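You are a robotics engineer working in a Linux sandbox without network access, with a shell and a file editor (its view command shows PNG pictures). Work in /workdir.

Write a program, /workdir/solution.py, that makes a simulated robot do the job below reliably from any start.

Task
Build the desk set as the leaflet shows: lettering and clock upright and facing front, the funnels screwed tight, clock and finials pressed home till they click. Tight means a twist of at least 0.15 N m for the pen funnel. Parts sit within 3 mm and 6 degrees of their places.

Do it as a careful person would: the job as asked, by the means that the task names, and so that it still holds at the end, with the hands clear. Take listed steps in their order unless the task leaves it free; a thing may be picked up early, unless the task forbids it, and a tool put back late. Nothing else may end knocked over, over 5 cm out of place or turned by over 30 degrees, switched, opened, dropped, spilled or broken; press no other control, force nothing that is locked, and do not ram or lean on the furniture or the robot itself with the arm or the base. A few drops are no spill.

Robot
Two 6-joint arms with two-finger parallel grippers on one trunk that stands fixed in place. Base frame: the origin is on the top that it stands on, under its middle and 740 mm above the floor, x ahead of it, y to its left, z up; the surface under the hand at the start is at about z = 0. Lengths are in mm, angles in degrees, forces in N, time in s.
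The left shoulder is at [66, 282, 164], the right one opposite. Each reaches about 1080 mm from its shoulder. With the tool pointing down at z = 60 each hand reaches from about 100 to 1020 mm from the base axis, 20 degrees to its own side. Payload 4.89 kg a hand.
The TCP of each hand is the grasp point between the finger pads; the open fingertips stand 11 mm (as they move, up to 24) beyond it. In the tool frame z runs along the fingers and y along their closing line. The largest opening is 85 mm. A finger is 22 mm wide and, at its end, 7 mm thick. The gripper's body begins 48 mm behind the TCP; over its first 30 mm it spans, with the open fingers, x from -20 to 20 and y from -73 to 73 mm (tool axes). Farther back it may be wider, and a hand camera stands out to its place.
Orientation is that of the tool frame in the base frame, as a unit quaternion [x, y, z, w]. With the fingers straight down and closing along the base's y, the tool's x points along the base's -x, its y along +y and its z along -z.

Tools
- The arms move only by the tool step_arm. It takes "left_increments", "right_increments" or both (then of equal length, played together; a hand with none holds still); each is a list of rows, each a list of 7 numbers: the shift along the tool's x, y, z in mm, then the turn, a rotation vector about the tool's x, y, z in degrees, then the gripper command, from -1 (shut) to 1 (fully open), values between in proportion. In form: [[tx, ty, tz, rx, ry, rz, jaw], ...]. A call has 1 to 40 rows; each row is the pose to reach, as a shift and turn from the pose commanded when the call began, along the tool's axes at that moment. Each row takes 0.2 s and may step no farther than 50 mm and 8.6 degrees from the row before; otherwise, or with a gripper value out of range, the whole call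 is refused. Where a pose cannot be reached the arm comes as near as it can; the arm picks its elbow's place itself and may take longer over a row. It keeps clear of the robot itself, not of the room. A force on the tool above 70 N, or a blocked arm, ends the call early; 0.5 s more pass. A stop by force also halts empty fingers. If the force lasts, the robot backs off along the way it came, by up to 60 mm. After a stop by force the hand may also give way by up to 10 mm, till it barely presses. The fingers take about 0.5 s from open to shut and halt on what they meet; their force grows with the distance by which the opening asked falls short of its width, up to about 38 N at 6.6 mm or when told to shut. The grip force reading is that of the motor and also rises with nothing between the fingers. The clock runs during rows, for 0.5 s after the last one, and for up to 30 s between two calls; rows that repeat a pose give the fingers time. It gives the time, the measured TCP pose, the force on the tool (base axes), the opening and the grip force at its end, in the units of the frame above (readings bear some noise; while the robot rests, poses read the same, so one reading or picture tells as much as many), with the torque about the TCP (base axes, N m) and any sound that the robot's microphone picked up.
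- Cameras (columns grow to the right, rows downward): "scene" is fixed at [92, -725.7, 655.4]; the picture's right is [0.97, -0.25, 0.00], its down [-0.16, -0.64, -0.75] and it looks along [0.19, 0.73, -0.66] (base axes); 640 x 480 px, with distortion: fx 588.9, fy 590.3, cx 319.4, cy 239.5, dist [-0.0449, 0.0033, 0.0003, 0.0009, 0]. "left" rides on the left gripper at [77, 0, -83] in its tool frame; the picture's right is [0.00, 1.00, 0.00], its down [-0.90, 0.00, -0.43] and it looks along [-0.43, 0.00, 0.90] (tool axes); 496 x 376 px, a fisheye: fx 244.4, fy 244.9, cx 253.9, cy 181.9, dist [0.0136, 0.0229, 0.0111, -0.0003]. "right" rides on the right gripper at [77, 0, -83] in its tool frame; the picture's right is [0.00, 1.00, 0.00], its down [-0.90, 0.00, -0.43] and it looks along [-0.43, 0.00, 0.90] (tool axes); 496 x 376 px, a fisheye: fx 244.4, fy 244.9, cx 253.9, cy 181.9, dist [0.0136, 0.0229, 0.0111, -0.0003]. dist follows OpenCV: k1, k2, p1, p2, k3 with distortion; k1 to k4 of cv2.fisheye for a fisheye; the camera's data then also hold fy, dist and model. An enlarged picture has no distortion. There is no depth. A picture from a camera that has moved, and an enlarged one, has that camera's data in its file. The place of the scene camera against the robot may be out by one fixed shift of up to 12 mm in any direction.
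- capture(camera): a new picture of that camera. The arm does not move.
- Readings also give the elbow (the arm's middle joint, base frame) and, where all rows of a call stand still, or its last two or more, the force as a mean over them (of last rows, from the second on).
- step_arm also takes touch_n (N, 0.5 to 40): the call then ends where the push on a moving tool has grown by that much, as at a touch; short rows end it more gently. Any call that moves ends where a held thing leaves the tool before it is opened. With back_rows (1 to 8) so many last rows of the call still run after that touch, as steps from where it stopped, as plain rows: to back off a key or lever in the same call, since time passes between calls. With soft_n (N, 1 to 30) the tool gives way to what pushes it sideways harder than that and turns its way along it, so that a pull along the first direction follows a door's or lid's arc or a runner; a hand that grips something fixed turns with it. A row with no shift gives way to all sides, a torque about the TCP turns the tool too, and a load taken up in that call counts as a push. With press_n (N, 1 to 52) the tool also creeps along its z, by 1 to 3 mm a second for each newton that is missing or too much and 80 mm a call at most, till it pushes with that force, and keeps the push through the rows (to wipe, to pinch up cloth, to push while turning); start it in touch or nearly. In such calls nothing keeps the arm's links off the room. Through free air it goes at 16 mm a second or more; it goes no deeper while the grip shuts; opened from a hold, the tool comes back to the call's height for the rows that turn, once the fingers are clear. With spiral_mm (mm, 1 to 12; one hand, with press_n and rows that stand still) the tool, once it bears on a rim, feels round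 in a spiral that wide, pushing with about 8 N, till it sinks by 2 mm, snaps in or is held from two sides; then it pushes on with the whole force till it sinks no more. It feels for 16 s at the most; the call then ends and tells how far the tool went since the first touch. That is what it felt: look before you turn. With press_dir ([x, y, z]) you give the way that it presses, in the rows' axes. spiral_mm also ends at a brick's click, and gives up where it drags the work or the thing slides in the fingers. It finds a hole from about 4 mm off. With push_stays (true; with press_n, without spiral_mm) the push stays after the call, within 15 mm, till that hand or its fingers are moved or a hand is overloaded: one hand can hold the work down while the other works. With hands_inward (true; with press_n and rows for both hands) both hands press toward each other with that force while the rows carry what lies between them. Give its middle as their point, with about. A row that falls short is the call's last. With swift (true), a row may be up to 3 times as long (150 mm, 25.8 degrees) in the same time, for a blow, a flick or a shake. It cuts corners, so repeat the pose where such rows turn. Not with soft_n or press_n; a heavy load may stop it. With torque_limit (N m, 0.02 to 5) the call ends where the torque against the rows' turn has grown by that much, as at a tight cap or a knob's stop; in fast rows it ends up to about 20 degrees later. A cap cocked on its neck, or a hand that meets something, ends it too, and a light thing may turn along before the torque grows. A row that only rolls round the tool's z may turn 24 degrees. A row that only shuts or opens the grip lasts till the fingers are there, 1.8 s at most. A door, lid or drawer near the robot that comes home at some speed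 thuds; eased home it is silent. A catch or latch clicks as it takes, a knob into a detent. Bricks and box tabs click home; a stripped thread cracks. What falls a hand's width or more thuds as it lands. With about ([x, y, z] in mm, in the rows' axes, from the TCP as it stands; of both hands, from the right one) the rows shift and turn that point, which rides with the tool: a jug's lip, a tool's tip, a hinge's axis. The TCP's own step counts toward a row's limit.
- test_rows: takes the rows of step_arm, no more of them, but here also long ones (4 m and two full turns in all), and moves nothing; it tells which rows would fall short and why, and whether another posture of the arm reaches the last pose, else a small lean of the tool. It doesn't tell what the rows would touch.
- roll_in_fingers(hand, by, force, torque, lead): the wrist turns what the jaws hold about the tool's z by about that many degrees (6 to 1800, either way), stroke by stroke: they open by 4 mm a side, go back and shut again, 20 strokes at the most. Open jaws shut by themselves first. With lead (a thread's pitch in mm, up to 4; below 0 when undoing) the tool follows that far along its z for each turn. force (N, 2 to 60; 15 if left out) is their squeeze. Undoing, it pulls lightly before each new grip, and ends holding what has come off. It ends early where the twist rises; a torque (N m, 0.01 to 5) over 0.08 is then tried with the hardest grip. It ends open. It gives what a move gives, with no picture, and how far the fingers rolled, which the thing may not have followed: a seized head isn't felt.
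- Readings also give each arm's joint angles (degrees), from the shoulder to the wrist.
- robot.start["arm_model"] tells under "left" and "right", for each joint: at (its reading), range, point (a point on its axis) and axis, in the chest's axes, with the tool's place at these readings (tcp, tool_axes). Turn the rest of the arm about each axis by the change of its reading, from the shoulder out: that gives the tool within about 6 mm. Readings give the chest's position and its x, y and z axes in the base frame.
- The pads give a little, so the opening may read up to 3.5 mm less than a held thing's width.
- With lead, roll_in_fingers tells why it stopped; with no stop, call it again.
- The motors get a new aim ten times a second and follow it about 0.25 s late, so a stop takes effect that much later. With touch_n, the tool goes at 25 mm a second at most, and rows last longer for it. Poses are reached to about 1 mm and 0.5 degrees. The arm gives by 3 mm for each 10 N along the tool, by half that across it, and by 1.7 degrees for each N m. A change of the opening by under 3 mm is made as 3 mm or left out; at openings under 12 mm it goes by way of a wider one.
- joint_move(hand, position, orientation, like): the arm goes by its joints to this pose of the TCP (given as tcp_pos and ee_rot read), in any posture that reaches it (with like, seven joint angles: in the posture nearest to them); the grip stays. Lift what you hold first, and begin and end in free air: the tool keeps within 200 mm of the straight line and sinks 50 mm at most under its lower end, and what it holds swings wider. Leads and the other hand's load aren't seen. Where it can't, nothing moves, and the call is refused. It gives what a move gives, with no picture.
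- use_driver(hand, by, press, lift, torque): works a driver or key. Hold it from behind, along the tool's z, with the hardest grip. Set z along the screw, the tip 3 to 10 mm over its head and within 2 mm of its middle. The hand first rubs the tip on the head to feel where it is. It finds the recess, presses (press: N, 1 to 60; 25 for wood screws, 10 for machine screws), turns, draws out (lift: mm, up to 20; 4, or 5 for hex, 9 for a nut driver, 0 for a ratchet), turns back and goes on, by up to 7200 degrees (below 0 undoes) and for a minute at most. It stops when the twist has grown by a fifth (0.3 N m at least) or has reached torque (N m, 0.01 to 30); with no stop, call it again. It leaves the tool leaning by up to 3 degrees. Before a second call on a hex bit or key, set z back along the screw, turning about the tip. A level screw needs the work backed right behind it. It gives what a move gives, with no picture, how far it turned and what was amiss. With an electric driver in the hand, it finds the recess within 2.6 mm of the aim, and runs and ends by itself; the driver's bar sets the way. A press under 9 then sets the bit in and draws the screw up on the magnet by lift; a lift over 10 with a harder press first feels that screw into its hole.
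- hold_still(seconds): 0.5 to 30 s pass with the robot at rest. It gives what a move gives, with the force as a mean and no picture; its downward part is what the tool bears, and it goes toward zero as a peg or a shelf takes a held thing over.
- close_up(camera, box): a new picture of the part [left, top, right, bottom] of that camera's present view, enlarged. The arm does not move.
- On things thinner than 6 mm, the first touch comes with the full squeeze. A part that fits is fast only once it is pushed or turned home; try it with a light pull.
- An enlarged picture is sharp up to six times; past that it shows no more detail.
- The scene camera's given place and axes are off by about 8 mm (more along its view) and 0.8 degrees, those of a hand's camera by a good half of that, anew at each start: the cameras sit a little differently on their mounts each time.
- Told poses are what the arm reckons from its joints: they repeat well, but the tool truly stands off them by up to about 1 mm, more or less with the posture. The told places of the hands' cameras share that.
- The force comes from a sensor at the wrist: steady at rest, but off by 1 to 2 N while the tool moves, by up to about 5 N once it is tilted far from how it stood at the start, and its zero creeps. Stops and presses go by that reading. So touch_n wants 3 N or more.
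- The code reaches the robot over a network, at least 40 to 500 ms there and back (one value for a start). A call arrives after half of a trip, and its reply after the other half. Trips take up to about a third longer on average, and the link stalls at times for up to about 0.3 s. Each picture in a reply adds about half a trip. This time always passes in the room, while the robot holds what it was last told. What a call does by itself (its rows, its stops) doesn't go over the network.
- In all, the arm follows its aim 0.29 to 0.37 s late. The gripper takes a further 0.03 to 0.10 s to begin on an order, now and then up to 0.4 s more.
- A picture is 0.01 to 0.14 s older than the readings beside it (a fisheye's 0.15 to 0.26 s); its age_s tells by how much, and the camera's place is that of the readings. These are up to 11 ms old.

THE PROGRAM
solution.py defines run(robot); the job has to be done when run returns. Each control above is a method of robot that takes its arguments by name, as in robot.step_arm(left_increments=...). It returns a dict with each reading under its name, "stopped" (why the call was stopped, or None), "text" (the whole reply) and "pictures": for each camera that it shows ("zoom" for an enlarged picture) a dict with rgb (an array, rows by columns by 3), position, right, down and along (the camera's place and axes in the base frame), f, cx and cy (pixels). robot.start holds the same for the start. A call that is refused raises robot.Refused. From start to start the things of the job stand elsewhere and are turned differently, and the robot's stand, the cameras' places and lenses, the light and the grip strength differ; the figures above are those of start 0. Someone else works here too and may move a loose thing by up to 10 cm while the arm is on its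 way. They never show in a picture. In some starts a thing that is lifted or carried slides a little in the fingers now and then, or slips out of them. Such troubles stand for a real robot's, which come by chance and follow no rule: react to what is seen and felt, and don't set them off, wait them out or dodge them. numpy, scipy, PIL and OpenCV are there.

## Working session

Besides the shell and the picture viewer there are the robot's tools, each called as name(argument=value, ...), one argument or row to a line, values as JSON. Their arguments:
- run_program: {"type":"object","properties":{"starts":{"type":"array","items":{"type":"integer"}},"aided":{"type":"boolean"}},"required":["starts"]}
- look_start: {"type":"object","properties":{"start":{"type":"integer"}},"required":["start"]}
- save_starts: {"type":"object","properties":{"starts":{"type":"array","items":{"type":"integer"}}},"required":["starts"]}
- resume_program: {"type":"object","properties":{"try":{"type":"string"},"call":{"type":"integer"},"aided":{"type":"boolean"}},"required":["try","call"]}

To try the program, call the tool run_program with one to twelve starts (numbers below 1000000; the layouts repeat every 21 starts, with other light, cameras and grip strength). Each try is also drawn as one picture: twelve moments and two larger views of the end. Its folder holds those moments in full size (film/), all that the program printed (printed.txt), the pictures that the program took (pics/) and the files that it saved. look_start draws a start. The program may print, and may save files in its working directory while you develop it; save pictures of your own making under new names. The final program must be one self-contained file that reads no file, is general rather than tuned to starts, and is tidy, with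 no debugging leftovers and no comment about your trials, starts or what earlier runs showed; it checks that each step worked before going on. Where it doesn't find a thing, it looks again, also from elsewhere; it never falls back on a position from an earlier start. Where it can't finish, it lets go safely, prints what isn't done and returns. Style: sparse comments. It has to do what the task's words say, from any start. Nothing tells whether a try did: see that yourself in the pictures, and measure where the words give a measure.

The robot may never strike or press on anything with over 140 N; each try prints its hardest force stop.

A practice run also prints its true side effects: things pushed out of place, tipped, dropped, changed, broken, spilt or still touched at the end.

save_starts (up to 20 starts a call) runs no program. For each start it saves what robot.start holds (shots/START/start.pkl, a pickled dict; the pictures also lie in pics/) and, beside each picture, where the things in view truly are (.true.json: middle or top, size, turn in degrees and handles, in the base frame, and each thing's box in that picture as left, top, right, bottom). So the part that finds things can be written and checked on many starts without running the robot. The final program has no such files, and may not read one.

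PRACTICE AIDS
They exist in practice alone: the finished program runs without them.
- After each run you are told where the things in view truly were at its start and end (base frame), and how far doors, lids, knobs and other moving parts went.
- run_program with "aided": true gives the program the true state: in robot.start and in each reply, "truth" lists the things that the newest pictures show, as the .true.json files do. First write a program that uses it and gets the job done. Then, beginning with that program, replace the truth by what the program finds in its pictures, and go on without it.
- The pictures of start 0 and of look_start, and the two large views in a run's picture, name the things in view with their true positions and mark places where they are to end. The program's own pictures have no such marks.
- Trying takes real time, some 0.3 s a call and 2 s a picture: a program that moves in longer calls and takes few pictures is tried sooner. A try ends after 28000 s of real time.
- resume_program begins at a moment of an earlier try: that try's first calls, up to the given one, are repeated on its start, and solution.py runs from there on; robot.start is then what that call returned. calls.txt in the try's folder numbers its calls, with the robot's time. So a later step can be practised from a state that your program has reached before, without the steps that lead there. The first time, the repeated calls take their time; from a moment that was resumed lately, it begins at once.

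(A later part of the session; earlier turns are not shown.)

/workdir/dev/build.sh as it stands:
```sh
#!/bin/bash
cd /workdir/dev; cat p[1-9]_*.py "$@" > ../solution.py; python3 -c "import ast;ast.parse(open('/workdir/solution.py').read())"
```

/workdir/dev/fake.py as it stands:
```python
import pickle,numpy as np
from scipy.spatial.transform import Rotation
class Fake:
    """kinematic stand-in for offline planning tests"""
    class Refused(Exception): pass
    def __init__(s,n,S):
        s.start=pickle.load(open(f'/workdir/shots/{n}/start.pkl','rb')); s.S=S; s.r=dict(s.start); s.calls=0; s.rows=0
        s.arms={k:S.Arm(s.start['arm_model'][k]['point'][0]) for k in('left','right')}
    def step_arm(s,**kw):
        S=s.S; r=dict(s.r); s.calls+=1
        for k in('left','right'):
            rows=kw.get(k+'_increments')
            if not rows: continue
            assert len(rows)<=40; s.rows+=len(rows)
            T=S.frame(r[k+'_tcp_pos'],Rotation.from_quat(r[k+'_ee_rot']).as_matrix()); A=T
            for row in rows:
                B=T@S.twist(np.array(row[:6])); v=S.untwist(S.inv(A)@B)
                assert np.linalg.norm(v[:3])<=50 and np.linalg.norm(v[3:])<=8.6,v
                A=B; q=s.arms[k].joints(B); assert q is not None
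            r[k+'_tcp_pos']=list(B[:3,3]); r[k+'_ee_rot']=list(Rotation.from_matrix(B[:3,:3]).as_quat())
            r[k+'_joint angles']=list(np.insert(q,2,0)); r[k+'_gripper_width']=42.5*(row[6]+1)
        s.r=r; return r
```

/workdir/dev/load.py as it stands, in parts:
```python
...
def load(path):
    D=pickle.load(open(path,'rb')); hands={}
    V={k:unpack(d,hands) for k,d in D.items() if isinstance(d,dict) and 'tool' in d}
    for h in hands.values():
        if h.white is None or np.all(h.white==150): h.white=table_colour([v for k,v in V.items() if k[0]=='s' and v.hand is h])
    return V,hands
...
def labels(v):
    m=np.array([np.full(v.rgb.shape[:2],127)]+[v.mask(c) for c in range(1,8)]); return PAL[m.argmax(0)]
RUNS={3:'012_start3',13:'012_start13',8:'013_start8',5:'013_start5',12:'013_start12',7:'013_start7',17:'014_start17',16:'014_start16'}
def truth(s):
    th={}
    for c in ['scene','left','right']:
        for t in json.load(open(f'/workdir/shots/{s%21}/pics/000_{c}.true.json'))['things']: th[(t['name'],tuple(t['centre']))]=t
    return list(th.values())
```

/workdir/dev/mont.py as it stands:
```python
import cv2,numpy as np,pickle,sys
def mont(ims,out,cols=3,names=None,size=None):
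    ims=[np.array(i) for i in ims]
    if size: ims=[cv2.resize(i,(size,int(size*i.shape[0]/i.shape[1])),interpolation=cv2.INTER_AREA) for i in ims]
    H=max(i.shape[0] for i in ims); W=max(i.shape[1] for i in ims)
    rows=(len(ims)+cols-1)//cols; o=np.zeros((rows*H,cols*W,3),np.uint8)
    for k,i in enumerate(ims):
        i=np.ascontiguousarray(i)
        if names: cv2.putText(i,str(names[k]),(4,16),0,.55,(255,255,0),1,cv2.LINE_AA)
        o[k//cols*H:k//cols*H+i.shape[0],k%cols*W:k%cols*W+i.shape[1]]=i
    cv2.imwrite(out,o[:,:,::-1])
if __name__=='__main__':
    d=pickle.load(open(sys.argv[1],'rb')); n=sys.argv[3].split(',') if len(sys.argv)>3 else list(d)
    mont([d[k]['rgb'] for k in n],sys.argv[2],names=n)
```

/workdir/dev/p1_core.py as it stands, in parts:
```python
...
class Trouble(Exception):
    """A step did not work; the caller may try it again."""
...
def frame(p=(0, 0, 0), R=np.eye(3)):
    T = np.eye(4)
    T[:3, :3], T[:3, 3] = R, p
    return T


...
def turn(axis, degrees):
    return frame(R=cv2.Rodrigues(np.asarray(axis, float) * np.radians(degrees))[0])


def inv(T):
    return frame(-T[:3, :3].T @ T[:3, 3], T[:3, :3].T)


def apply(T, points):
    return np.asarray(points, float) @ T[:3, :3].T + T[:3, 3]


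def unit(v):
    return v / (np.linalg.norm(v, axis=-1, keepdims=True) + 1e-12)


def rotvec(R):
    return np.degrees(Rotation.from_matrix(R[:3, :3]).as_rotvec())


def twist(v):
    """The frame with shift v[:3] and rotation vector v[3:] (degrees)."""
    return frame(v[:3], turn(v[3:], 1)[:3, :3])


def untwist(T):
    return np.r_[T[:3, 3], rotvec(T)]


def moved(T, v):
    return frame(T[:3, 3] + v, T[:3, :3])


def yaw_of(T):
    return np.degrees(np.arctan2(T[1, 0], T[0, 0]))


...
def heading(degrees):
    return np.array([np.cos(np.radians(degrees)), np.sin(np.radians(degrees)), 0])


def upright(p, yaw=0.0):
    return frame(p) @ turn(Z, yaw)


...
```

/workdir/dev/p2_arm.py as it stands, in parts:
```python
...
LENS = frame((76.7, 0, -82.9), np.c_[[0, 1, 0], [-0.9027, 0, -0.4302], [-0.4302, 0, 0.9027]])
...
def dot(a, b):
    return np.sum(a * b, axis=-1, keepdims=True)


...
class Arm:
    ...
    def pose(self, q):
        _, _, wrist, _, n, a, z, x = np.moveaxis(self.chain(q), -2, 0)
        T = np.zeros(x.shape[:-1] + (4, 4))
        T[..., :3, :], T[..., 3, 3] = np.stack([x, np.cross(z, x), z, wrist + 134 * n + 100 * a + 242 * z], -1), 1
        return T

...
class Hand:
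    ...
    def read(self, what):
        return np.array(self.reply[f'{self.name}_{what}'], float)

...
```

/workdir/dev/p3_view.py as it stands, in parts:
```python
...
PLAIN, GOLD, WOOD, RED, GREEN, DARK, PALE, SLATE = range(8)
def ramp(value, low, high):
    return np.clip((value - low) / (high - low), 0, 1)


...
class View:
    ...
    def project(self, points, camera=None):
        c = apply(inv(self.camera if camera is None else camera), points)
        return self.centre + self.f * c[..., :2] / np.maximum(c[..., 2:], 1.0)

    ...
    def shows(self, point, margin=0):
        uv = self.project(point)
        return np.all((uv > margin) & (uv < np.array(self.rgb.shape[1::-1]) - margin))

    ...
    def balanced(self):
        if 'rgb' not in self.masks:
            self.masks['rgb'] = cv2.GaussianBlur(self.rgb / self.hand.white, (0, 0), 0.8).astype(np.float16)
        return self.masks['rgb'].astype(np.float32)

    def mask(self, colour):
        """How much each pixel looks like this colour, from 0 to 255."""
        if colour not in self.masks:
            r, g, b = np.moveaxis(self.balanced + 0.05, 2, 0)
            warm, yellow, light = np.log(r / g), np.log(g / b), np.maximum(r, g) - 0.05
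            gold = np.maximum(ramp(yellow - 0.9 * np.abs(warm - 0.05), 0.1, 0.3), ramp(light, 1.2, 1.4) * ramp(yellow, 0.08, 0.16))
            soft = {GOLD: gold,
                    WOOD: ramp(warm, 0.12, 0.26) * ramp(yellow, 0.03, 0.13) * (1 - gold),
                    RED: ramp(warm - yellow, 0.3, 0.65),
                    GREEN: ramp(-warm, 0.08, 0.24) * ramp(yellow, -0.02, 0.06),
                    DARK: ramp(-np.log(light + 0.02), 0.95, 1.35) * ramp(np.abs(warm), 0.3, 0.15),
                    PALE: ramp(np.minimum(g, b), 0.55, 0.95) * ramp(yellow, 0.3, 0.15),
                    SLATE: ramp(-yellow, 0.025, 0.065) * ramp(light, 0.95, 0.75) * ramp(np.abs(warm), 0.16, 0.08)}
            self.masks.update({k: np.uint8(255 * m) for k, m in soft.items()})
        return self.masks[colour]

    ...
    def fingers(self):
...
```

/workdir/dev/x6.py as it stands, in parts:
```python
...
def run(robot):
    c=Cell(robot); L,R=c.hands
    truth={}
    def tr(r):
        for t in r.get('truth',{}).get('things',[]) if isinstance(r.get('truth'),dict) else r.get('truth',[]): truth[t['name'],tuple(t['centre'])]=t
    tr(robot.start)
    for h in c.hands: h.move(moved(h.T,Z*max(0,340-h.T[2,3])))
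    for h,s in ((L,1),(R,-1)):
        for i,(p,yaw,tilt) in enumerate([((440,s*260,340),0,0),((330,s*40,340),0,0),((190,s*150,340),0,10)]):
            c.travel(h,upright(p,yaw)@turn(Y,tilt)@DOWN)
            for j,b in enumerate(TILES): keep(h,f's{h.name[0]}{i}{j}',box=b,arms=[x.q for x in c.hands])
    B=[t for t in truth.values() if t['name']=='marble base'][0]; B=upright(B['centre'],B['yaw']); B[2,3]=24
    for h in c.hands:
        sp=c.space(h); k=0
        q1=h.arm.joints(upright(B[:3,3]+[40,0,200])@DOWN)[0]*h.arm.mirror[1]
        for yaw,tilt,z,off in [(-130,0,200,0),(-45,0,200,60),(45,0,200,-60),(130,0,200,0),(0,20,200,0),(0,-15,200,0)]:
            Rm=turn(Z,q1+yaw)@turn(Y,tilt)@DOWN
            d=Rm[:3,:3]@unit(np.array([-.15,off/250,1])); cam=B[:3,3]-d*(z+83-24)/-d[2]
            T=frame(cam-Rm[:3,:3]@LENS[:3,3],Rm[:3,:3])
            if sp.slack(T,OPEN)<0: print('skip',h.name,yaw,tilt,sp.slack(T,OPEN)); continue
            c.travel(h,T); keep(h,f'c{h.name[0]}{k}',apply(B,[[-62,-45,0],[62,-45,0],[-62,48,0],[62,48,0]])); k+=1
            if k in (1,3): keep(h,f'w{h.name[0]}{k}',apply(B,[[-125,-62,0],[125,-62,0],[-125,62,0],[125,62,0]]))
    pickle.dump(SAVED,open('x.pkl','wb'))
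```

View /workdir/pics/a.png

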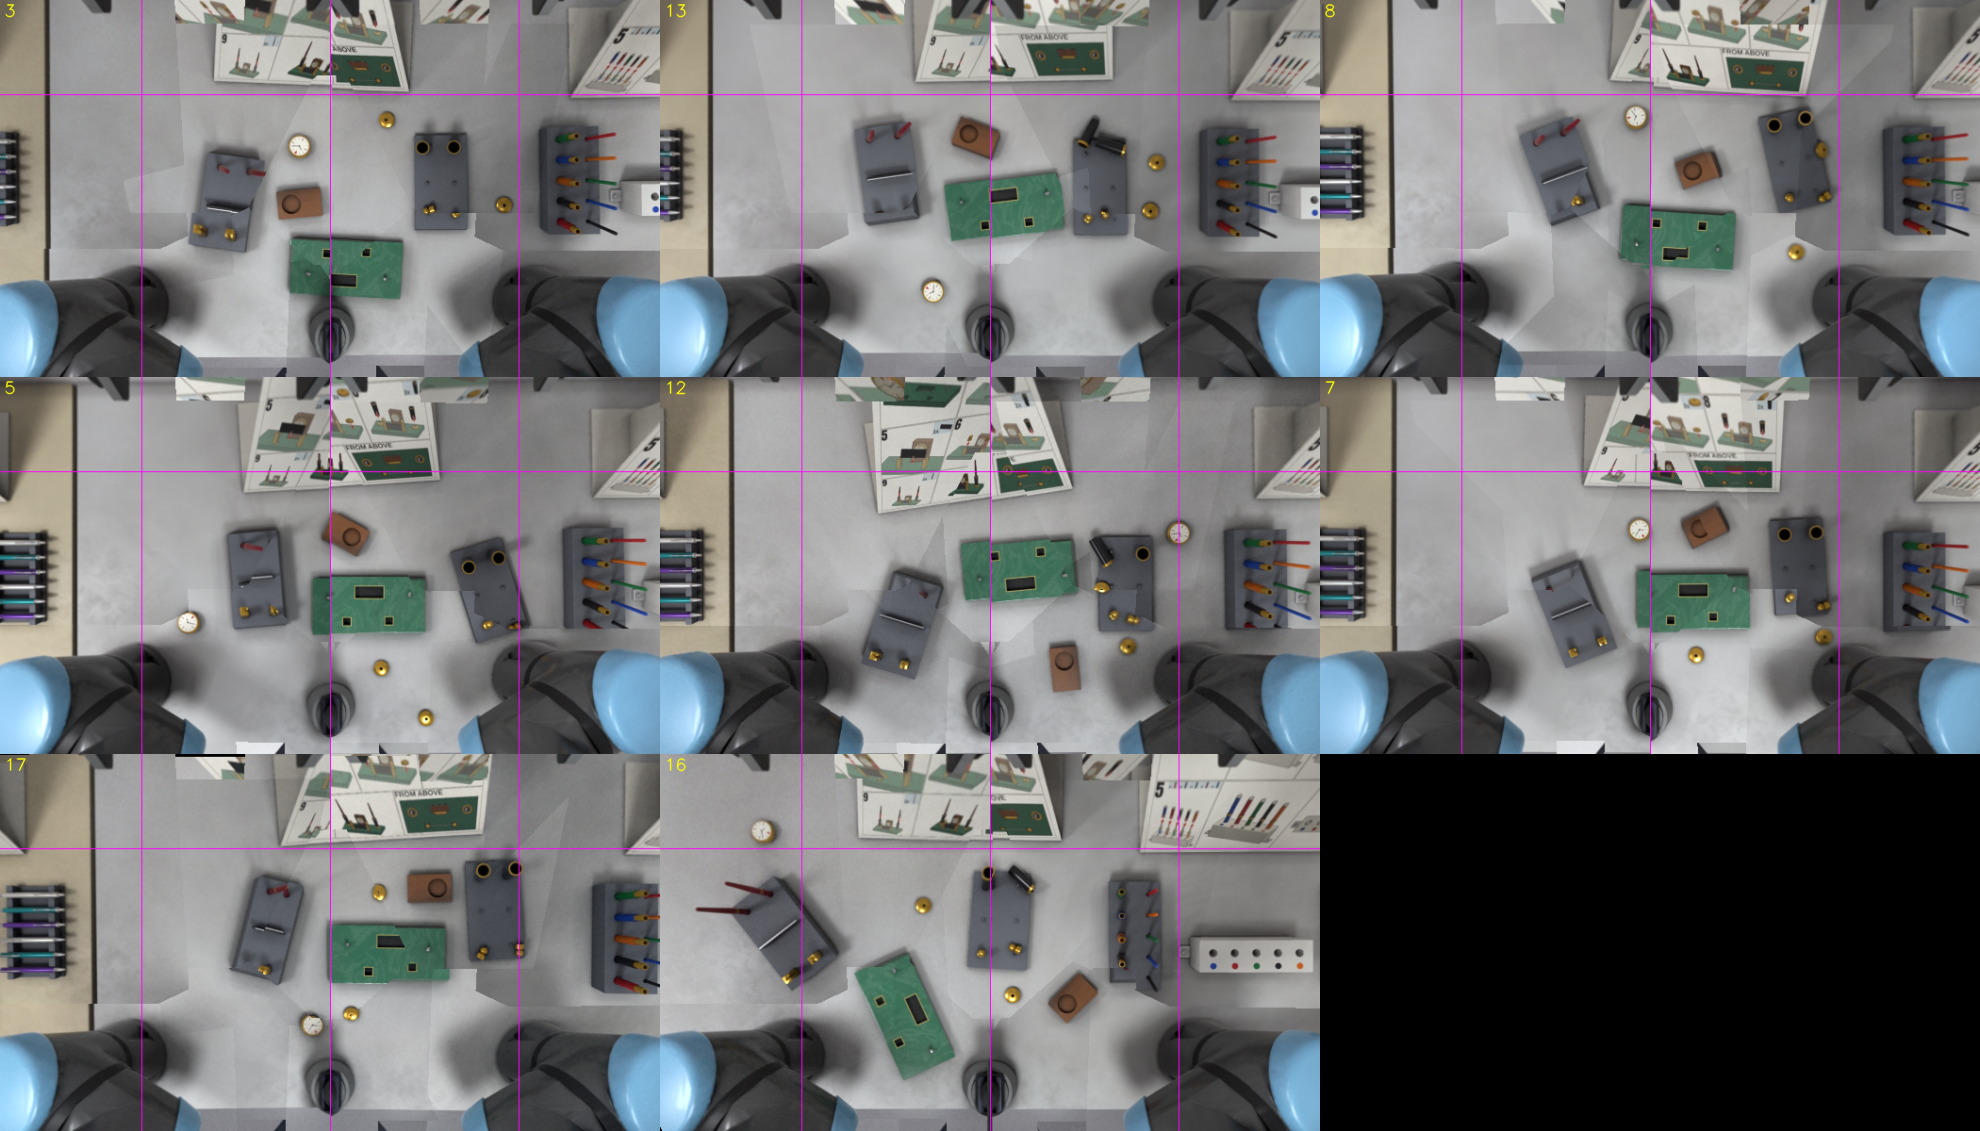

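```bash
cd /workdir
cat > dev/p4_sight.py <<'E'


# ---------------------------------------------------------------- fitting outlines

HIDDEN, OWN = 255, 16


def sketch(view, camera, T, pieces, sunk):
    """The pieces' outlines in a view, in drawing order, as (piece, corners in the room, corners in the picture)."""
    eye, drawn = apply(inv(T), camera[:3, 3]), []
    for piece in sorted(pieces, key=lambda p: (p.layer, -np.linalg.norm(p.middle - eye))):
        if piece.face is not None and unit(eye - piece.middle) @ piece.face < 0.04:
            continue
        points = apply(T, piece.points)
        if points[:, 2].max() > sunk:
            points[:, 2] = np.maximum(points[:, 2], sunk)
            uv = np.clip(view.project(points, camera), -6000, 6000)
            hull = cv2.convexHull(np.float32(uv), returnPoints=False)[:, 0]
            drawn.append((piece, points[hull], uv[hull]))
    return drawn


def paint(canvas, uv, value, origin=0):
    cv2.fillConvexPoly(canvas, np.int32(np.round((uv - origin) * 8)), int(value), cv2.LINE_8, 3)


def backdrop(view, thing, others):
    """The colours of other things behind this one, and where something stands before it."""
    behind = np.zeros(view.rgb.shape[:2], np.uint8)
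    before = np.zeros_like(behind) if thing.holder is view.hand else view.fingers.copy()
    eye = view.camera[:3, 3]
    for other in others:
        if other is not thing and not other.kind.fixture and view.shows(other.middle_in(view), -150):
            nearer = thing.kind.fixture or np.linalg.norm(other.middle_in(view) - eye) < np.linalg.norm(thing.middle - eye)
            for piece, _, uv in sketch(view, view.camera, other.pose_in(view), other.kind.pieces, other.sunk):
                paint(*((before, uv, 1) if nearer else (behind, uv, piece.colour)))
    return behind, cv2.dilate(before, np.ones((5, 5), np.uint8))


def outline(view, camera, T, thing, scene):
    """Points on the thing's visible edges: place, outward normal in the picture, and the colours to expect."""
    drawn = sketch(view, camera, T, thing.kind.pieces, thing.sunk)
    canvas, colours = scene[0].copy(), np.arange(256)
    for k, (piece, _, uv) in enumerate(drawn):
        paint(canvas, uv, OWN + k)
        colours[OWN + k] = piece.colour
    canvas[scene[1] > 0] = HIDDEN
    canvas = np.pad(canvas[4:-4, 4:-4], 4, constant_values=HIDDEN)
    found = []
    for k, (piece, points, uv) in enumerate(drawn):
        sides = np.roll(uv, -1, 0) - uv
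        ends = np.r_[0, np.cumsum(np.linalg.norm(sides, axis=1))]
        if not piece.traced or ends[-1] < 12:
            continue
        count = int(np.clip(ends[-1] / 6, 16, 240))
        along = (np.arange(count) + 0.5) * ends[-1] / count
        side = np.searchsorted(ends, along) - 1
        share = ((along - ends[side]) / np.diff(ends)[side])[:, None]
        P = points[side] + share * (np.roll(points, -1, 0) - points)[side]
        at, normal = view.project(P, camera), unit(sides[side][:, ::-1] * [1, -1])
        normal *= np.sign(dot(normal, at - uv.mean(0)))
        inner, outer = (canvas[tuple(np.clip(np.round(at + s * normal).astype(int), 0, len(canvas) - 1).T[::-1])]
                        for s in (-1.4, 1.8))
        keep = (inner == OWN + k) & (outer < OWN + k) & (P[:, 2] > thing.sunk + 0.3)
        keep &= (colours[outer] != piece.colour) | (piece.colour == PLAIN)
        if keep.any():
            found.append((piece, P[keep], at[keep], normal[keep]))
    return found


def find_edges(view, piece, at, normal, reach):
    """For each point, the way in pixels to the edge along its normal, and how surely it is that edge."""
    half = int(np.ceil(reach)) + 4
    steps = np.arange(-half, half + 1.0)
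    u, v = np.float32(at.T[:, :, None] + normal.T[:, :, None] * steps)
    colour = cv2.remap(view.balanced, u, v, cv2.INTER_LINEAR, borderMode=cv2.BORDER_REPLICATE)
    slope = np.linalg.norm(colour[:, 4:-2] - colour[:, 2:-4], axis=2)
    sure = ramp(slope, 0.015, 0.06)
    if piece.colour != PLAIN or piece.against:
        like = cv2.remap(view.mask(piece.against or piece.colour), u, v, cv2.INTER_LINEAR, borderMode=cv2.BORDER_REPLICATE) / 255
        drop = np.maximum(like[:, :-6] - like[:, 6:], like[:, 1:-5] - like[:, 5:-1]) if not piece.against else \
            np.maximum(like[:, 6:] - like[:, :-6], like[:, 5:-1] - like[:, 1:-5])
        sure = sure * np.clip(2 * drop + 0.1, 0.02, 1)
    score = np.sqrt(slope) * sure * np.exp(-0.7 * (steps[3:-3] / max(reach, 2)) ** 2)
    rows, best = np.arange(len(at)), np.clip(score.argmax(1), 1, score.shape[1] - 2)
    for _ in range(2):
        best = np.clip(best + np.argmax([slope[rows, best + d] for d in (-1, 0, 1)], 0) - 1, 1, score.shape[1] - 2)
    a, b, c = (slope[rows, best + d] for d in (-1, 0, 1))
    return steps[3 + best] + np.clip(0.5 * (c - a) / np.maximum(2 * b - a - c, 1e-6), -1, 1), sure[rows, best]


def fit(thing, views, spread, others=(), reaches=(5, 3, 1.5, 0.8, 0.6), axes=np.eye(3), loose=0.25):
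    """The pose that lays the thing's edges on those in the views, and the share of edges that were found.

    spread tells how far the pose may be from the thing's present one (three shifts and three turns about the axes).
    loose is how far each view but the last may be off; a list gives it for every view.
    """
    T, centre = thing.T.copy(), thing.kind.middle
    scenes = [backdrop(v, thing, others) for v in views]
    loose = loose if np.ndim(loose) else [loose] * (len(views) - 1) + [0.05]
    both = np.kron(np.eye(2), axes)
    prior = np.diag(np.r_[np.zeros(6), np.repeat(loose, 2) ** -2.0])
    prior[:6, :6] = both @ np.diag(np.array(spread, float) ** -2) @ both.T
    slips, shares = np.zeros((len(views), 2)), []
    for reach in reaches:
        middle = apply(T, centre)
        H, shares = prior.copy(), []
        g = -prior @ np.r_[middle - thing.middle, rotvec(T @ inv(thing.T)), slips.ravel()]
        for k, view in enumerate(views):
            across = np.linalg.svd(unit(middle - view.camera[:3, 3])[None])[2][1:]
            camera, scale = moved(view.camera, -slips[k] @ across), view.scale(middle)
            rows = []
            for piece, P, at, normal in outline(view, camera, T, thing, scenes[k]):
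                way, sure = find_edges(view, piece, at, normal, max(reach * scale, 2))
                m = np.c_[normal, -dot(normal, at - view.centre) / view.f] @ camera[:3, :3].T
                error = way * apply(inv(camera), P)[:, 2] / view.f
                rows.append(np.c_[m, np.radians(np.cross(P - middle, m)), m @ across.T, error, sure, np.full(len(P), piece.trust)])
            if not rows:
                continue
            rows = np.vstack(rows)
            J, (error, sure, trust) = rows[:, :8], rows[:, 8:].T
            noise = 0.07 + 0.35 / scale
            weight = trust * sure / (1 + (error / max(0.45 * reach, 2 * noise)) ** 2) * min(1, 25 / len(rows)) / noise ** 2
            own = np.r_[0:6, 6 + 2 * k, 7 + 2 * k]
            H[np.ix_(own, own)] += J.T @ (J * weight[:, None])
            g[own] += J.T @ (weight * error)
            shares.append(np.average((sure > 0.35) * (np.abs(error) < 0.2 + 1.3 / scale), weights=trust) * min(1, len(rows) / 12))
        step = np.linalg.solve(H, g)
        T = frame(middle + step[:3]) @ turn(step[3:6], 1) @ frame(-middle) @ T
        slips += step[6:].reshape(-1, 2)
    return T, float(np.mean(sorted(shares)[len(shares) // 3:])) if shares else 0.0


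def cover(view, thing, T, scene=None):
    """How well the thing's colours at this pose fill their places in the view and end there; None if it is out of sight."""
    drawn = sketch(view, view.camera, T, thing.kind.pieces, thing.sunk)
    corners = np.vstack([uv for _, _, uv in drawn])
    rim = int(np.clip(2.0 * view.scale(T[:3, 3]), 2, 8))
    low = np.clip(corners.min(0) - rim - 2, 0, len(view.rgb)).astype(int)
    high = np.clip(corners.max(0) + rim + 3, 0, len(view.rgb)).astype(int)
    if np.prod(high - low) < 0.6 * np.prod(np.ptp(corners, axis=0)) + 20:
        return None
    window = np.s_[low[1]:high[1], low[0]:high[0]]
    canvas = np.zeros(high[::-1] - low[::-1], np.uint8) if scene is None else scene[0][window].copy()
    for piece, _, uv in drawn:
        paint(canvas, uv, OWN + piece.colour, low)
    key, second = thing.kind.colours
    whole = np.count_nonzero(canvas == OWN + key)
    if scene is not None:
        canvas[scene[1][window] > 0] = HIDDEN
    inside = canvas == OWN + key
    if np.count_nonzero(inside) < max(0.4 * whole, 8):
        return None
    border = cv2.dilate(np.uint8(inside), np.ones((2 * rim + 1,) * 2, np.uint8)).astype(bool)
    border &= (canvas % OWN != key) & (canvas != HIDDEN) & (canvas != OWN + PLAIN)
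    like = view.mask(key)[window]
    score = (like[inside].mean() - (like[border].mean() if border.any() else 0)) / 255
    if second and np.any(canvas == OWN + second):
        score *= 0.3 + 0.7 * ramp(view.mask(second)[window][canvas == OWN + second].mean(), 30, 170)
    return score
E
cat > dev/p4_kinds.py <<'E'


# ---------------------------------------------------------------- the things

class Piece:
    """A convex part of a thing, or with a face a flat mark on it. Higher layers are drawn later."""

    def __init__(self, colour, points, layer=0, face=None, trust=1.0, against=None):
        self.colour, self.points, self.layer, self.face = colour, np.array(points, float), layer, face
        self.middle, self.trust, self.traced, self.against = self.points.mean(0), trust, trust > 0, against


def lathe(*profile, sides=40):
    rim = np.array([heading(a) for a in np.arange(sides) * 360 / sides])
    return np.vstack([r * rim + z * Z for r, z in profile])


def ball(radius, z):
    return lathe(*[(radius * np.cos(a), z + radius * np.sin(a)) for a in np.linspace(-1.5, 1.5, 17)], sides=28)


def cuboid(low, high):
    return np.unique(np.array(list(itertools.product(*zip(low, high))), float), axis=0)


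def plate(x, y, z, half_x, half_y):
    return cuboid((x - half_x, y - half_y, z), (x + half_x, y + half_y, z))


class Kind:
    def __init__(self, name, colours, pieces, fixture=False):
        self.name, self.colours, self.pieces, self.fixture = name, colours, pieces, fixture
        self.points = np.vstack([p.points for p in pieces])
        self.low, self.high = self.points.min(0), self.points.max(0)
        self.middle = (self.low + self.high) / 2


class Thing:
    def __init__(self, kind, T, sunk=-50.0):
        self.kind, self.T, self.sunk, self.holder = kind, T, sunk, None

    @property
    def middle(self):
        return apply(self.T, self.kind.middle)

    def pose_in(self, view):
        return view.tool @ self.holder.held.pose if self.holder is view.hand else self.T

    def middle_in(self, view):
        return apply(self.pose_in(view), self.kind.middle)
E
python3 - <<'E'
s=open('/workdir/dev/p3_view.py').read()
s=s.replace("""(0, 0), 0.8).astype(np.float16)
        return self.masks['rgb'].astype(np.float32)""","""(0, 0), 0.8).astype(np.float32)
        return self.masks['rgb']""").replace("ramp(np.abs(warm), 0.16, 0.08)","ramp(np.abs(warm), 0.2, 0.12)")
open('/workdir/dev/p3_view.py','w').write(s)
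E
cat >> dev/load.py <<'E'
def overlay(v,things,im=None,edges=False,others=()):
    im=np.ascontiguousarray(np.uint8(np.clip(v.balanced*170,0,255))) if im is None else im
    for t in things:
        for piece,P,at,n in outline(v,v.camera,t.pose_in(v),t,backdrop(v,t,others)):
            for a in at: cv2.circle(im,np.int32(a*8).tolist(),7,(0,255,255),-1,cv2.LINE_AA,3)
    return im
E
cat > /tmp/t.py <<'E'
from load import *
def base_kind(d):
    top,cy,cx2,cy2,px,py,ph,w,sx,sy=d
    P=[Piece(GREEN,cuboid((-120,-58,0),(120,58,top)),trust=0)]
    for x,y,a,b in((0,cy,cx2,cy2),(-px,py,ph,ph),(px,py,ph,ph)):
        P+=[Piece(GOLD,plate(x,y,top,a+w,b+w),1,Z),Piece(PLAIN,plate(x,y,top,a,b),2,Z,against=GOLD)]
    return Kind('base',(GREEN,None),P,True)
d=np.array([23,27,29.7,12.7,46,-30,8.6,1.3,97,18])
V,H=load('runs/012_start3/x.pkl')
ims=[]
for k in [k for k in V if k[0]=='c'][:6]:
    t=Thing(base_kind(d),upright((135,-31,0),86)); v=V[k]
    t0=time.time(); t.T,q=fit(t,[v],[8,8,3,.3,.3,2],reaches=(8,6,4,2,1)); print(k,untwist(t.T),q,time.time()-t0)
    ims.append(overlay(v,[t]))
mont(ims,'pics/a.png')
E
dev/build.sh; ./py /tmp/t.py
```

```text
cl0 [139.23 -32.45   8.44   0.1    0.11  86.37] 0.3106060606060606 0.04818582534790039
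cl1 [133.44 -31.74   8.44   0.17  -0.75  86.54] 0.48563218390804597 0.029603004455566406
cl2 [136.52 -35.81   7.6   -0.47  -0.02  86.77] 0.3825136612021858 0.029903888702392578
cl3 [135.83 -32.81   8.3   -0.23   0.25  86.65] 0.3056379821958457 0.029296159744262695
cl4 [132.81 -24.33   9.22   0.49  -1.36  86.75] 0.654434250764526 0.029854297637939453
cr0 [139.87 -30.2   -2.8    0.    -0.41  86.39] 0.3887240356083086 0.031827688217163086
```

View /workdir/pics/a.png

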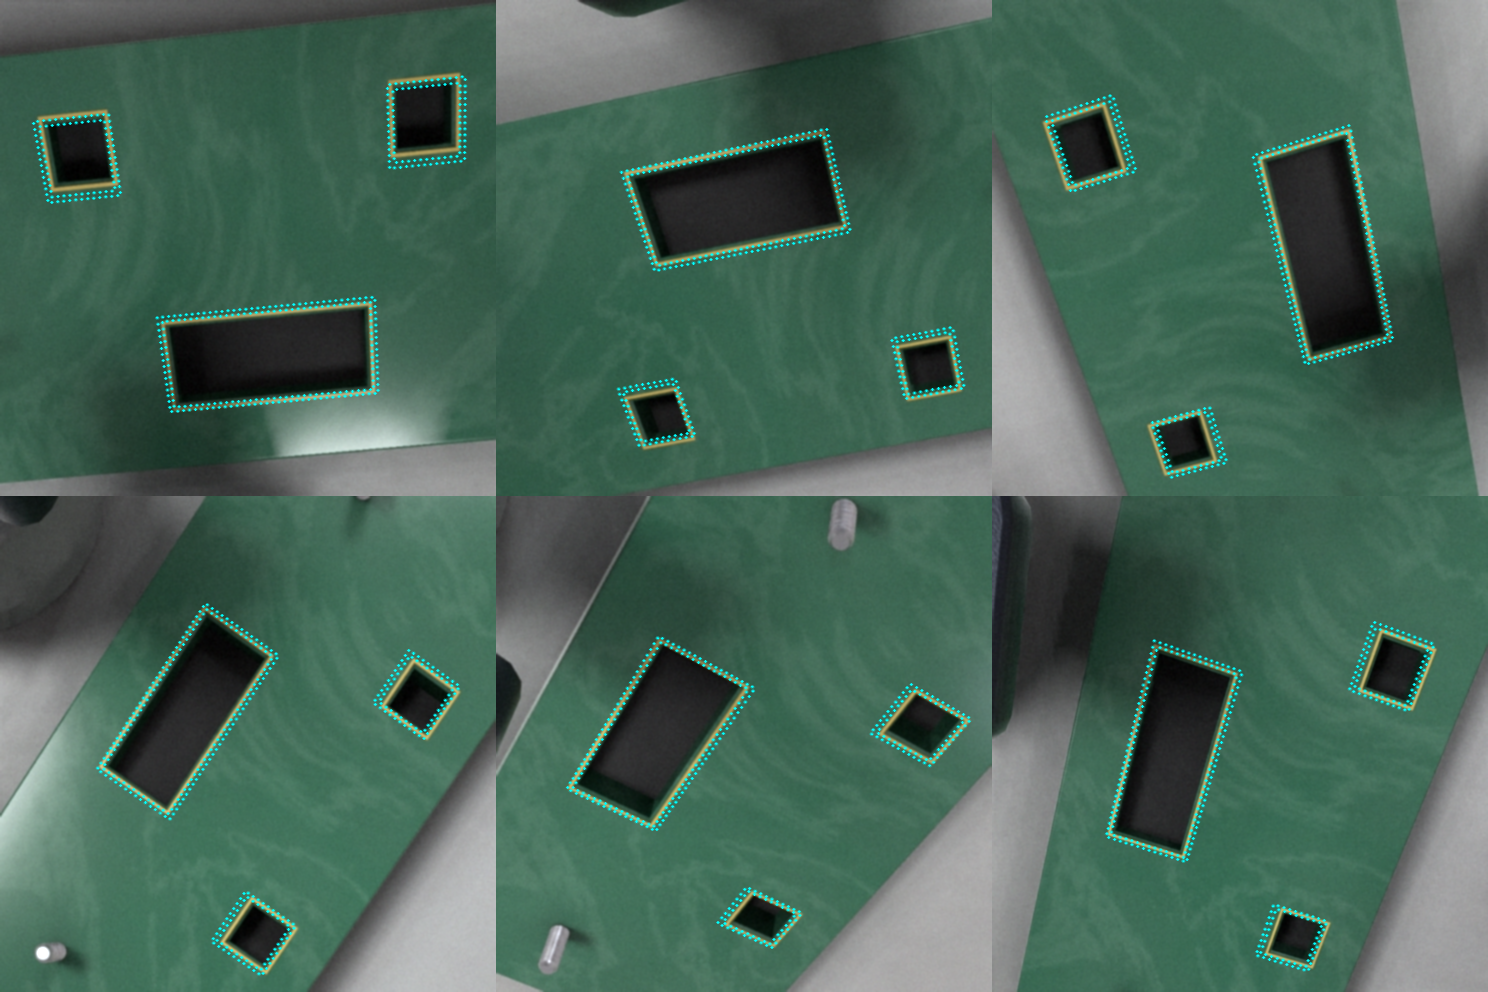

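```bash
cd /workdir && cat > dev/dims.py <<'E'
from load import *
def hull_dist(uv,pts):
    h=uv[cv2.convexHull(np.float32(uv),returnPoints=False)[:,0]]; s=np.roll(h,-1,0)-h; ok=np.linalg.norm(s,axis=1)>1e-3; h,s=h[ok],s[ok]
    n=unit(s[:,::-1]*[1,-1]); n*=np.sign(dot(n,h-h.mean(0)))
    return (pts@n.T-(h*n).sum(1)).max(1)
def edges(v,t,reach,cam=None,others=()):
    cam=v.camera if cam is None else cam; out=[]
    for piece,P,at,n in outline(v,cam,t.T,t,backdrop(v,t,others)):
        way,sure=find_edges(v,piece,at,n,max(2,reach*v.scale(t.middle))); k=sure>.35
        if k.sum()>2: out.append((t.kind.pieces.index(piece),(at+way[:,None]*n)[k]))
    return out
def resid(v,cam,kind,T,E):
    r=[hull_dist(v.project(apply(T,kind.pieces[i].points),cam),p) for i,p in E]
    return np.concatenate(r)/v.scale(apply(T,kind.middle)) if r else np.zeros(0)
E
cat > /tmp/t.py <<'E'
from dims import *
def base_kind(d):
    cy,cx2,cy2,px,py,ph,w=d; top=23
    P=[Piece(GREEN,cuboid((-120,-58,0),(120,58,top)),trust=0)]
    for x,y,a,b in((0,cy,cx2,cy2),(-px,py,ph,ph),(px,py,ph,ph)):
        P+=[Piece(GOLD,plate(x,y,top,a+w,b+w),1,Z),Piece(PLAIN,plate(x,y,top,a,b),2,Z,against=GOLD)]
    return Kind('base',(GREEN,None),P,True)
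for s in (3,13):
  V,H=load(f'runs/{RUNS[s]}/x.pkl'); tb=[t for t in truth(s) if t['name']=='marble base'][0]; B0=upright(tb['centre'][:2]+[0],tb['yaw'])
  for h in H.values():
    d=np.array([27,29.7,12.7,46,-29,8.6,1.3])
    vs=[v for k,v in V.items() if k[0]=='c' and v.hand is h]; n=len(vs)
    Ts=[fit(Thing(base_kind(d),B0),[v],[8,8,3,.3,.3,2],reaches=(8,6,4,2,1))[0] for v in vs]
    x=np.r_[d,np.zeros(12+6*n)]; cams=[v.camera for v in vs]
    for it in range(5):
        K=base_kind(x[:7]); E=[edges(v,Thing(K,T),[3,2,1,.6,.6][it],c) for v,T,c in zip(vs,Ts,cams)]
        def geo(x): return B0@twist(x[7:13]),[v.tool@twist(x[19+6*i:25+6*i])@LENS@twist(x[13:19]) for i,v in enumerate(vs)]
        def f(x):
            K=base_kind(x[:7]); B,C=geo(x)
            r=np.concatenate([resid(v,c,K,B,e) for v,c,e in zip(vs,C,E)]); r=r/np.sqrt(1+(r/[9,.5,.3,.2,.2][it])**2)
            return np.r_[r/.2,(x[0]-27)*10,x[10:12]/.2,x[13:19]/[4,4,4,.5,.5,.5],x[19:]/np.tile([.15,.15,.15,.06,.06,.06],n)]
        o=least_squares(f,x,max_nfev=6); x=o.x; B,cams=geo(x); Ts=[B]*n
    print(s,h.name,'dims',x[:7],'B',x[7:13],'lens',x[13:19],'rms',np.std(o.fun[:-11-6*n])*.2,np.abs(x[19:]).reshape(-1,6).max(0))
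E
time ./py /tmp/t.py
```

```text
3 left dims [ 27.    29.66  12.5   46.44 -33.59   8.26   1.13] B [-1.42 -0.35 -0.04  0.07  0.04  0.5 ] lens [-0.51  1.67  4.13  0.19  0.27  0.14] rms 0.03874655724783455 [0.14 0.16 0.28 0.09 0.1  0.16]
3 right dims [ 27.    29.67  12.54  46.36 -33.49   8.29   1.04] B [ 0.28 -1.07 -2.01 -0.11 -0.16  0.42] lens [-4.24 -0.06 -5.41 -0.23  0.25  0.51] rms 0.03470308418786635 [0.21 0.15 0.38 0.09 0.13 0.24]
13 left dims [ 27.    29.31  12.35  45.88 -32.85   8.15   1.12] B [-0.45 -0.92 -2.52 -0.12 -0.   -0.22] lens [-0.27 -0.23 -4.66  0.06 -0.11  0.03] rms 0.037313446621416016 [0.04 0.09 0.24 0.04 0.07 0.05]
13 right dims [ 27.    29.28  12.31  45.93 -32.91   8.11   1.21] B [-0.09 -1.33 -0.86 -0.13 -0.1  -0.08] lens [ 0.15  0.25 -2.09 -0.19 -0.09 -0.01] rms 0.048532890842584275 [0.14 0.04 0.11 0.04 0.07 0.01]
real	0m25.389s
user	0m34.998s
sys	0m0.156s
```

```bash
cd /workdir && ./py - <<'E'
from load import *
import collections
D=collections.defaultdict(collections.Counter)
for s in range(20):
    for t in truth(s): D[t['name']][tuple(t['size'])]+=1
for k,v in D.items(): print(k,dict(v))
E
sed -i 's/for s in (3,13):/for s in (8,5,12,7,17,16):/; s/d=np.array(\[27,29.7,12.7,46,-29,8.6,1.3\])/d=np.array([27,29.4,12.4,46,-33,8.2,1.1])/' /tmp/t.py; time ./py /tmp/t.py
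```

```text
marble base {(240.0, 116.0, 39.0): 20}
brass rosette {(32.0, 32.0, 9.0): 39}
desk pen {(11.0, 11.0, 150.0): 40}
slotted pillar {(14.0, 14.0, 58.0): 40}
engraved sign {(85.0, 2.0, 34.0): 20}
clock case {(56.0, 88.0, 22.0): 20}
pen funnel {(24.0, 24.0, 60.0): 40}
ball finial {(16.0, 16.0, 25.0): 40}
clock insert {(45.0, 45.0, 17.0): 19}
desk set leaflet {(420.0, 193.0, 265.0): 16}
desk set rack {(110.0, 200.0, 36.0): 5}
pen barrel {(14.0, 14.0, 86.0): 14}
pen refill {(6.0, 6.0, 98.0): 5}
trim board {(110.0, 200.0, 22.0): 2}
8 left dims [ 27.    29.42  12.4   46.06 -33.07   8.2    1.1 ] B [ 0.94 -1.31 -1.78  0.06 -0.08 -0.04] lens [ 0.98 -1.16 -0.56  0.7  -0.17 -0.08] rms 0.036507083473839526 [0.11 0.1  0.22 0.08 0.1  0.05]
8 right dims [ 27.    29.33  12.34  45.98 -32.96   8.14   1.17] B [ 0.34 -0.04 -0.58  0.08 -0.04 -0.23] lens [ 1.7  -1.27  1.72 -0.01 -0.6   0.45] rms 0.04399598590286582 [0.16 0.08 0.16 0.04 0.08 0.09]
5 left dims [ 27.    29.33  12.32  46.02 -33.04   8.12   1.23] B [ 0.54 -1.44 -1.26 -0.08  0.02  0.45] lens [ 2.23  2.11 -7.3  -0.23 -0.25  0.08] rms 0.04591604152830897 [0.06 0.05 0.11 0.03 0.04 0.03]
5 right dims [ 27.    29.4   12.4   46.   -32.99   8.2    1.08] B [ 0.47 -1.1  -0.75 -0.07 -0.08  0.3 ] lens [-0.32 -3.04 -9.38 -0.44 -0.23  0.59] rms 0.039575452606540266 [0.07 0.06 0.13 0.02 0.04 0.06]
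12 left dims [ 27.    29.54  12.49  46.15 -33.23   8.27   1.01] B [-0.46 -1.7  -0.26 -0.03  0.09 -0.3 ] lens [ 0.24 -4.37 -5.38 -0.18 -0.25  0.31] rms 0.03351182128780392 [0.26 0.35 0.58 0.2  0.09 0.27]
12 right dims [ 27.    29.49  12.41  46.22 -33.29   8.19   1.18] B [ 1.32 -2.34  0.98 -0.05 -0.08 -0.03] lens [-3.26  1.24 -0.44 -0.37  0.17  0.55] rms 0.046623360808800876 [0.44 0.42 0.23 0.2  0.2  0.07]
7 left dims [ 27.    29.36  12.37  45.94 -32.92   8.17   1.1 ] B [-0.32 -0.75 -0.75 -0.08 -0.    0.35] lens [ 3.05  0.75 -5.18  0.28  0.   -0.45] rms 0.03557053070862665 [0.04 0.07 0.21 0.04 0.04 0.04]
7 right dims [ 27.    29.36  12.37  45.97 -32.97   8.17   1.12] B [-0.93 -1.33  0.41  0.06  0.09  0.36] lens [-2.    4.16  1.16  0.04  0.03  0.13] rms 0.04291762104542022 [0.14 0.09 0.14 0.04 0.07 0.05]
17 left dims [ 27.    29.24  12.3   45.85 -32.8    8.11   1.18] B [-0.83 -1.86 -2.22 -0.21  0.02  0.16] lens [-0.65 -0.31  2.53  0.48 -0.52  0.19] rms 0.0460238333609615 [0.14 0.13 0.28 0.06 0.07 0.07]
17 right dims [ 27.    29.4   12.4   45.99 -33.01   8.19   1.09] B [ 0.27 -1.19 -0.15 -0.06 -0.06 -0.01] lens [ 3.09 -3.17  3.83 -0.19  0.36 -0.56] rms 0.039165130205695356 [0.07 0.09 0.17 0.04 0.02 0.03]
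16 left dims [ 27.    29.39  12.36  46.1  -33.13   8.15   1.2 ] B [-1.29 -0.23 -0.27  0.06  0.11  0.2 ] lens [-3.59  1.64 -3.35 -0.01 -0.52 -0.47] rms 0.04963129919185816 [0.16 0.2  0.3  0.09 0.07 0.11]
16 right dims [ 27.    29.56  12.47  46.25 -33.33   8.25   1.08] B [-1.77 -0.87 -1.06 -0.02  0.1   0.01] lens [3.9  0.99 1.92 0.18 0.29 0.64] rms 0.03485673057791832 [0.1  0.13 0.12 0.09 0.07 0.07]
real	1m0.927s
user	1m29.076s
sys	0m0.240s
```

```bash
cd /workdir && cat >> dev/p4_kinds.py <<'E'


TOP = 22.0
CASE_AT, PILLAR_AT, STUD_AT = (0, 26), (46, -34), (97, 18)


def socket(x, y, half_x, half_y):
    return [Piece(GOLD, plate(x, y, TOP, half_x + 1.15, half_y + 1.15), 1, Z),
            Piece(PLAIN, plate(x, y, TOP, half_x, half_y), 2, Z, against=GOLD)]


FRAMES = socket(*CASE_AT, 29.4, 12.4) + socket(*PILLAR_AT, 8.17, 8.17) + socket(-PILLAR_AT[0], PILLAR_AT[1], 8.17, 8.17)
SOCKETS = Kind('sockets', (GOLD, None), FRAMES, True)
E
cat >> dev/p4_sight.py <<'E'


def calibrate(hand, base, views):
    """Finds where the hand's camera truly sits from its views of the base's sockets; returns the base's pose."""
    corners = np.vstack([p.points for p in FRAMES[::2]])
    seen = []
    for view in views:
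        marks = Thing(SOCKETS, base.T)
        marks.T = fit(marks, [view], (9, 9, 5, 0.3, 0.3, 2), reaches=(10, 8, 5, 3, 1.5))[0]
        T, share = fit(marks, [view], (5, 5, 5, 2, 2, 2), reaches=(1.5, 1, 0.6, 0.6))
        if share > 0.6:
            seen.append((view, view.project(apply(T, corners))))
    if len(seen) < 4:
        raise Trouble(f'the {hand.name} camera does not see the sockets well enough')
    spread = np.r_[50, 50, 0.7, 0.15, 0.15, 10, 4, 4, 4, 0.5, 0.5, 0.5, np.tile([0.15, 0.15, 0.15, 0.06, 0.06, 0.06], len(seen))]
    level = upright(base.T[:3, 3] * [1, 1, 0], yaw_of(base.T))

    def errors(x):
        points, lens = apply(level @ twist(x[:6]), corners), LENS @ twist(x[6:12])
        return np.concatenate([x / spread] + [(v.project(points, v.tool @ twist(off) @ lens) - uv).ravel() / 0.12
                                              for (v, uv), off in zip(seen, x[12:].reshape(-1, 6))])

    x = least_squares(errors, np.zeros(len(spread)), max_nfev=12).x
    hand.lens = LENS @ twist(x[6:12])
    return level @ twist(x[:6])
E
dev/build.sh; cat > /tmp/t.py <<'E'
from dims import *
ims=[]
for s in RUNS:
  V,H=load(f'runs/{RUNS[s]}/x.pkl'); tb=[t for t in truth(s) if t['name']=='marble base'][0]; B0=upright(tb['centre'][:2]+[0],tb['yaw'])
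  for h in H.values():
    t0=time.time(); B=calibrate(h,Thing(SOCKETS,B0),[v for k,v in V.items() if k[0]=='c' and v.hand is h])
    print(s,h.name,untwist(inv(B0)@B),untwist(inv(LENS)@h.lens),round(time.time()-t0,1))
    ws=[v for k,v in V.items() if k[0]=='w' and v.hand is h]
    def K(d): 
        top=22
        return Kind('b',(GREEN,None),[Piece(GREEN,cuboid((-d[0],-d[1]+d[2],d[8]),(d[0],d[1]+d[2],top)))]+[Piece(PLAIN,lathe((d[5],top),(d[5],d[6]-1.2),(d[7],d[6]))+[sg*d[3],d[4],0],3,against=GREEN) for sg in(-1,1)]+FRAMES,True)
    d=np.array([120,58,0,97,17,3,39,2,0.])
    if not ws: continue
    for it in range(5):
        Ts=[fit(Thing(SOCKETS,B),[v],[1,1,.3,.05,.05,.2],reaches=(1,.6))[0] for v in ws]
        E=[edges(v,Thing(K(d),T),[4,3,2,1,1][it]) for v,T in zip(ws,Ts)]
        d=least_squares(lambda d:np.concatenate([resid(v,v.camera,K(d),T,e) for v,T,e in zip(ws,Ts,E)]+[(d[6:]-[39,2,0])*[.3,1,.1]]),d,loss='cauchy',f_scale=.4,max_nfev=5).x
    print('    ',d)
  pickle.dump({k:h.lens for k,h in H.items()},open(f'runs/{RUNS[s]}/lens.pkl','wb'))
E
./py /tmp/t.py
```

```text
3 left [-1.1   0.46 -0.1  -0.02  0.02  0.3 ] [-0.59  0.76  7.54  0.22  0.21  0.33] 0.4
     [120.  58.   0.  97.  17.   3.  39.   2.   0.]
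3 right [ 0.17 -0.26 -0.56 -0.14 -0.12  0.46] [-3.96 -0.45 -3.76 -0.22  0.23  0.46] 0.3
     [ 119.67   57.93   -0.13  105.5   131.98 -122.17   39.62    2.      5.2 ]
13 left [-0.39  0.26 -0.64 -0.24  0.    0.  ] [-0.36  0.64 -6.17  0.12 -0.03 -0.18] 0.4
     [120.  58.   0.  97.  17.   3.  39.   2.   0.]
13 right [-0.06 -0.27 -0.   -0.25 -0.1  -0.19] [-0.03  0.48 -2.4  -0.16 -0.09  0.11] 0.4
     [119.84  57.84   0.04 106.28  23.66 -32.44  39.99   2.    22.31]
8 left [ 0.89 -0.34 -0.31 -0.07 -0.08 -0.12] [ 0.88 -1.03 -0.77  0.69 -0.18  0.01] 0.4
     [120.  58.   0.  97.  17.   3.  39.   2.   0.]
8 right [ 0.37  0.92  0.59 -0.08 -0.03 -0.23] [ 1.79 -1.26  1.24 -0.04 -0.61  0.44] 0.3
     [120.  58.   0.  97.  17.   3.  39.   2.   0.]
5 left [ 0.45 -0.44 -0.21 -0.21  0.03  0.59] [ 2.26  2.15 -7.26 -0.21 -0.22 -0.06] 0.4
     [120.  58.   0.  97.  17.   3.  39.   2.   0.]
5 right [ 0.49 -0.11  0.1  -0.18 -0.08  0.22] [-0.33 -2.97 -9.33 -0.42 -0.26  0.67] 0.3
     [ 119.26   57.27    0.21  -26.58    1.69 -110.93   39.      2.      0.  ]
12 left [-0.33 -0.76  0.29 -0.09  0.04 -0.32] [ 0.26 -4.78 -4.1  -0.18 -0.26  0.33] 0.3
     [119.69  57.78  -0.01 -69.9   34.43  -1.4   39.56   2.    19.84]
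12 right [ 1.27 -1.45  1.23 -0.18 -0.06 -0.05] [-3.36  0.42  1.26 -0.39  0.19  0.57] 0.3
     [120.  58.   0.  97.  17.   3.  39.   2.   0.]
7 left [-0.32  0.35  0.44 -0.17 -0.01  0.49] [ 3.06  1.02 -5.79  0.3   0.04 -0.58] 0.3
     [120.  58.   0.  97.  17.   3.  39.   2.   0.]
7 right [-0.86 -0.35  0.86 -0.1   0.07  0.24] [-2.17  4.04  1.43  0.05  0.02  0.25] 0.4
     [120.  58.   0.  97.  17.   3.  39.   2.   0.]
17 left [-0.82 -0.69 -0.84 -0.35  0.    0.33] [-0.51  0.19  1.26  0.48 -0.49  0.02] 0.3
     [120.  58.   0.  97.  17.   3.  39.   2.   0.]
17 right [ 0.26 -0.17  0.05 -0.12 -0.05 -0.03] [ 3.01 -3.35  4.49 -0.16  0.36 -0.53] 0.3
     [120.  58.   0.  97.  17.   3.  39.   2.   0.]
16 left [-1.18  0.66  0.3  -0.06  0.1   0.08] [-3.99  1.26 -2.51 -0.02 -0.48 -0.31] 0.3
     [ 119.78   57.75    0.2    84.65 -928.8  -930.9    39.87    2.     13.46]
16 right [-1.71 -0.02  0.25 -0.15  0.12  0.03] [4.01 0.46 2.86 0.13 0.27 0.62] 0.3
     [119.75  57.75  -0.05  88.07  18.05   2.75  38.6    2.12  19.49]
```

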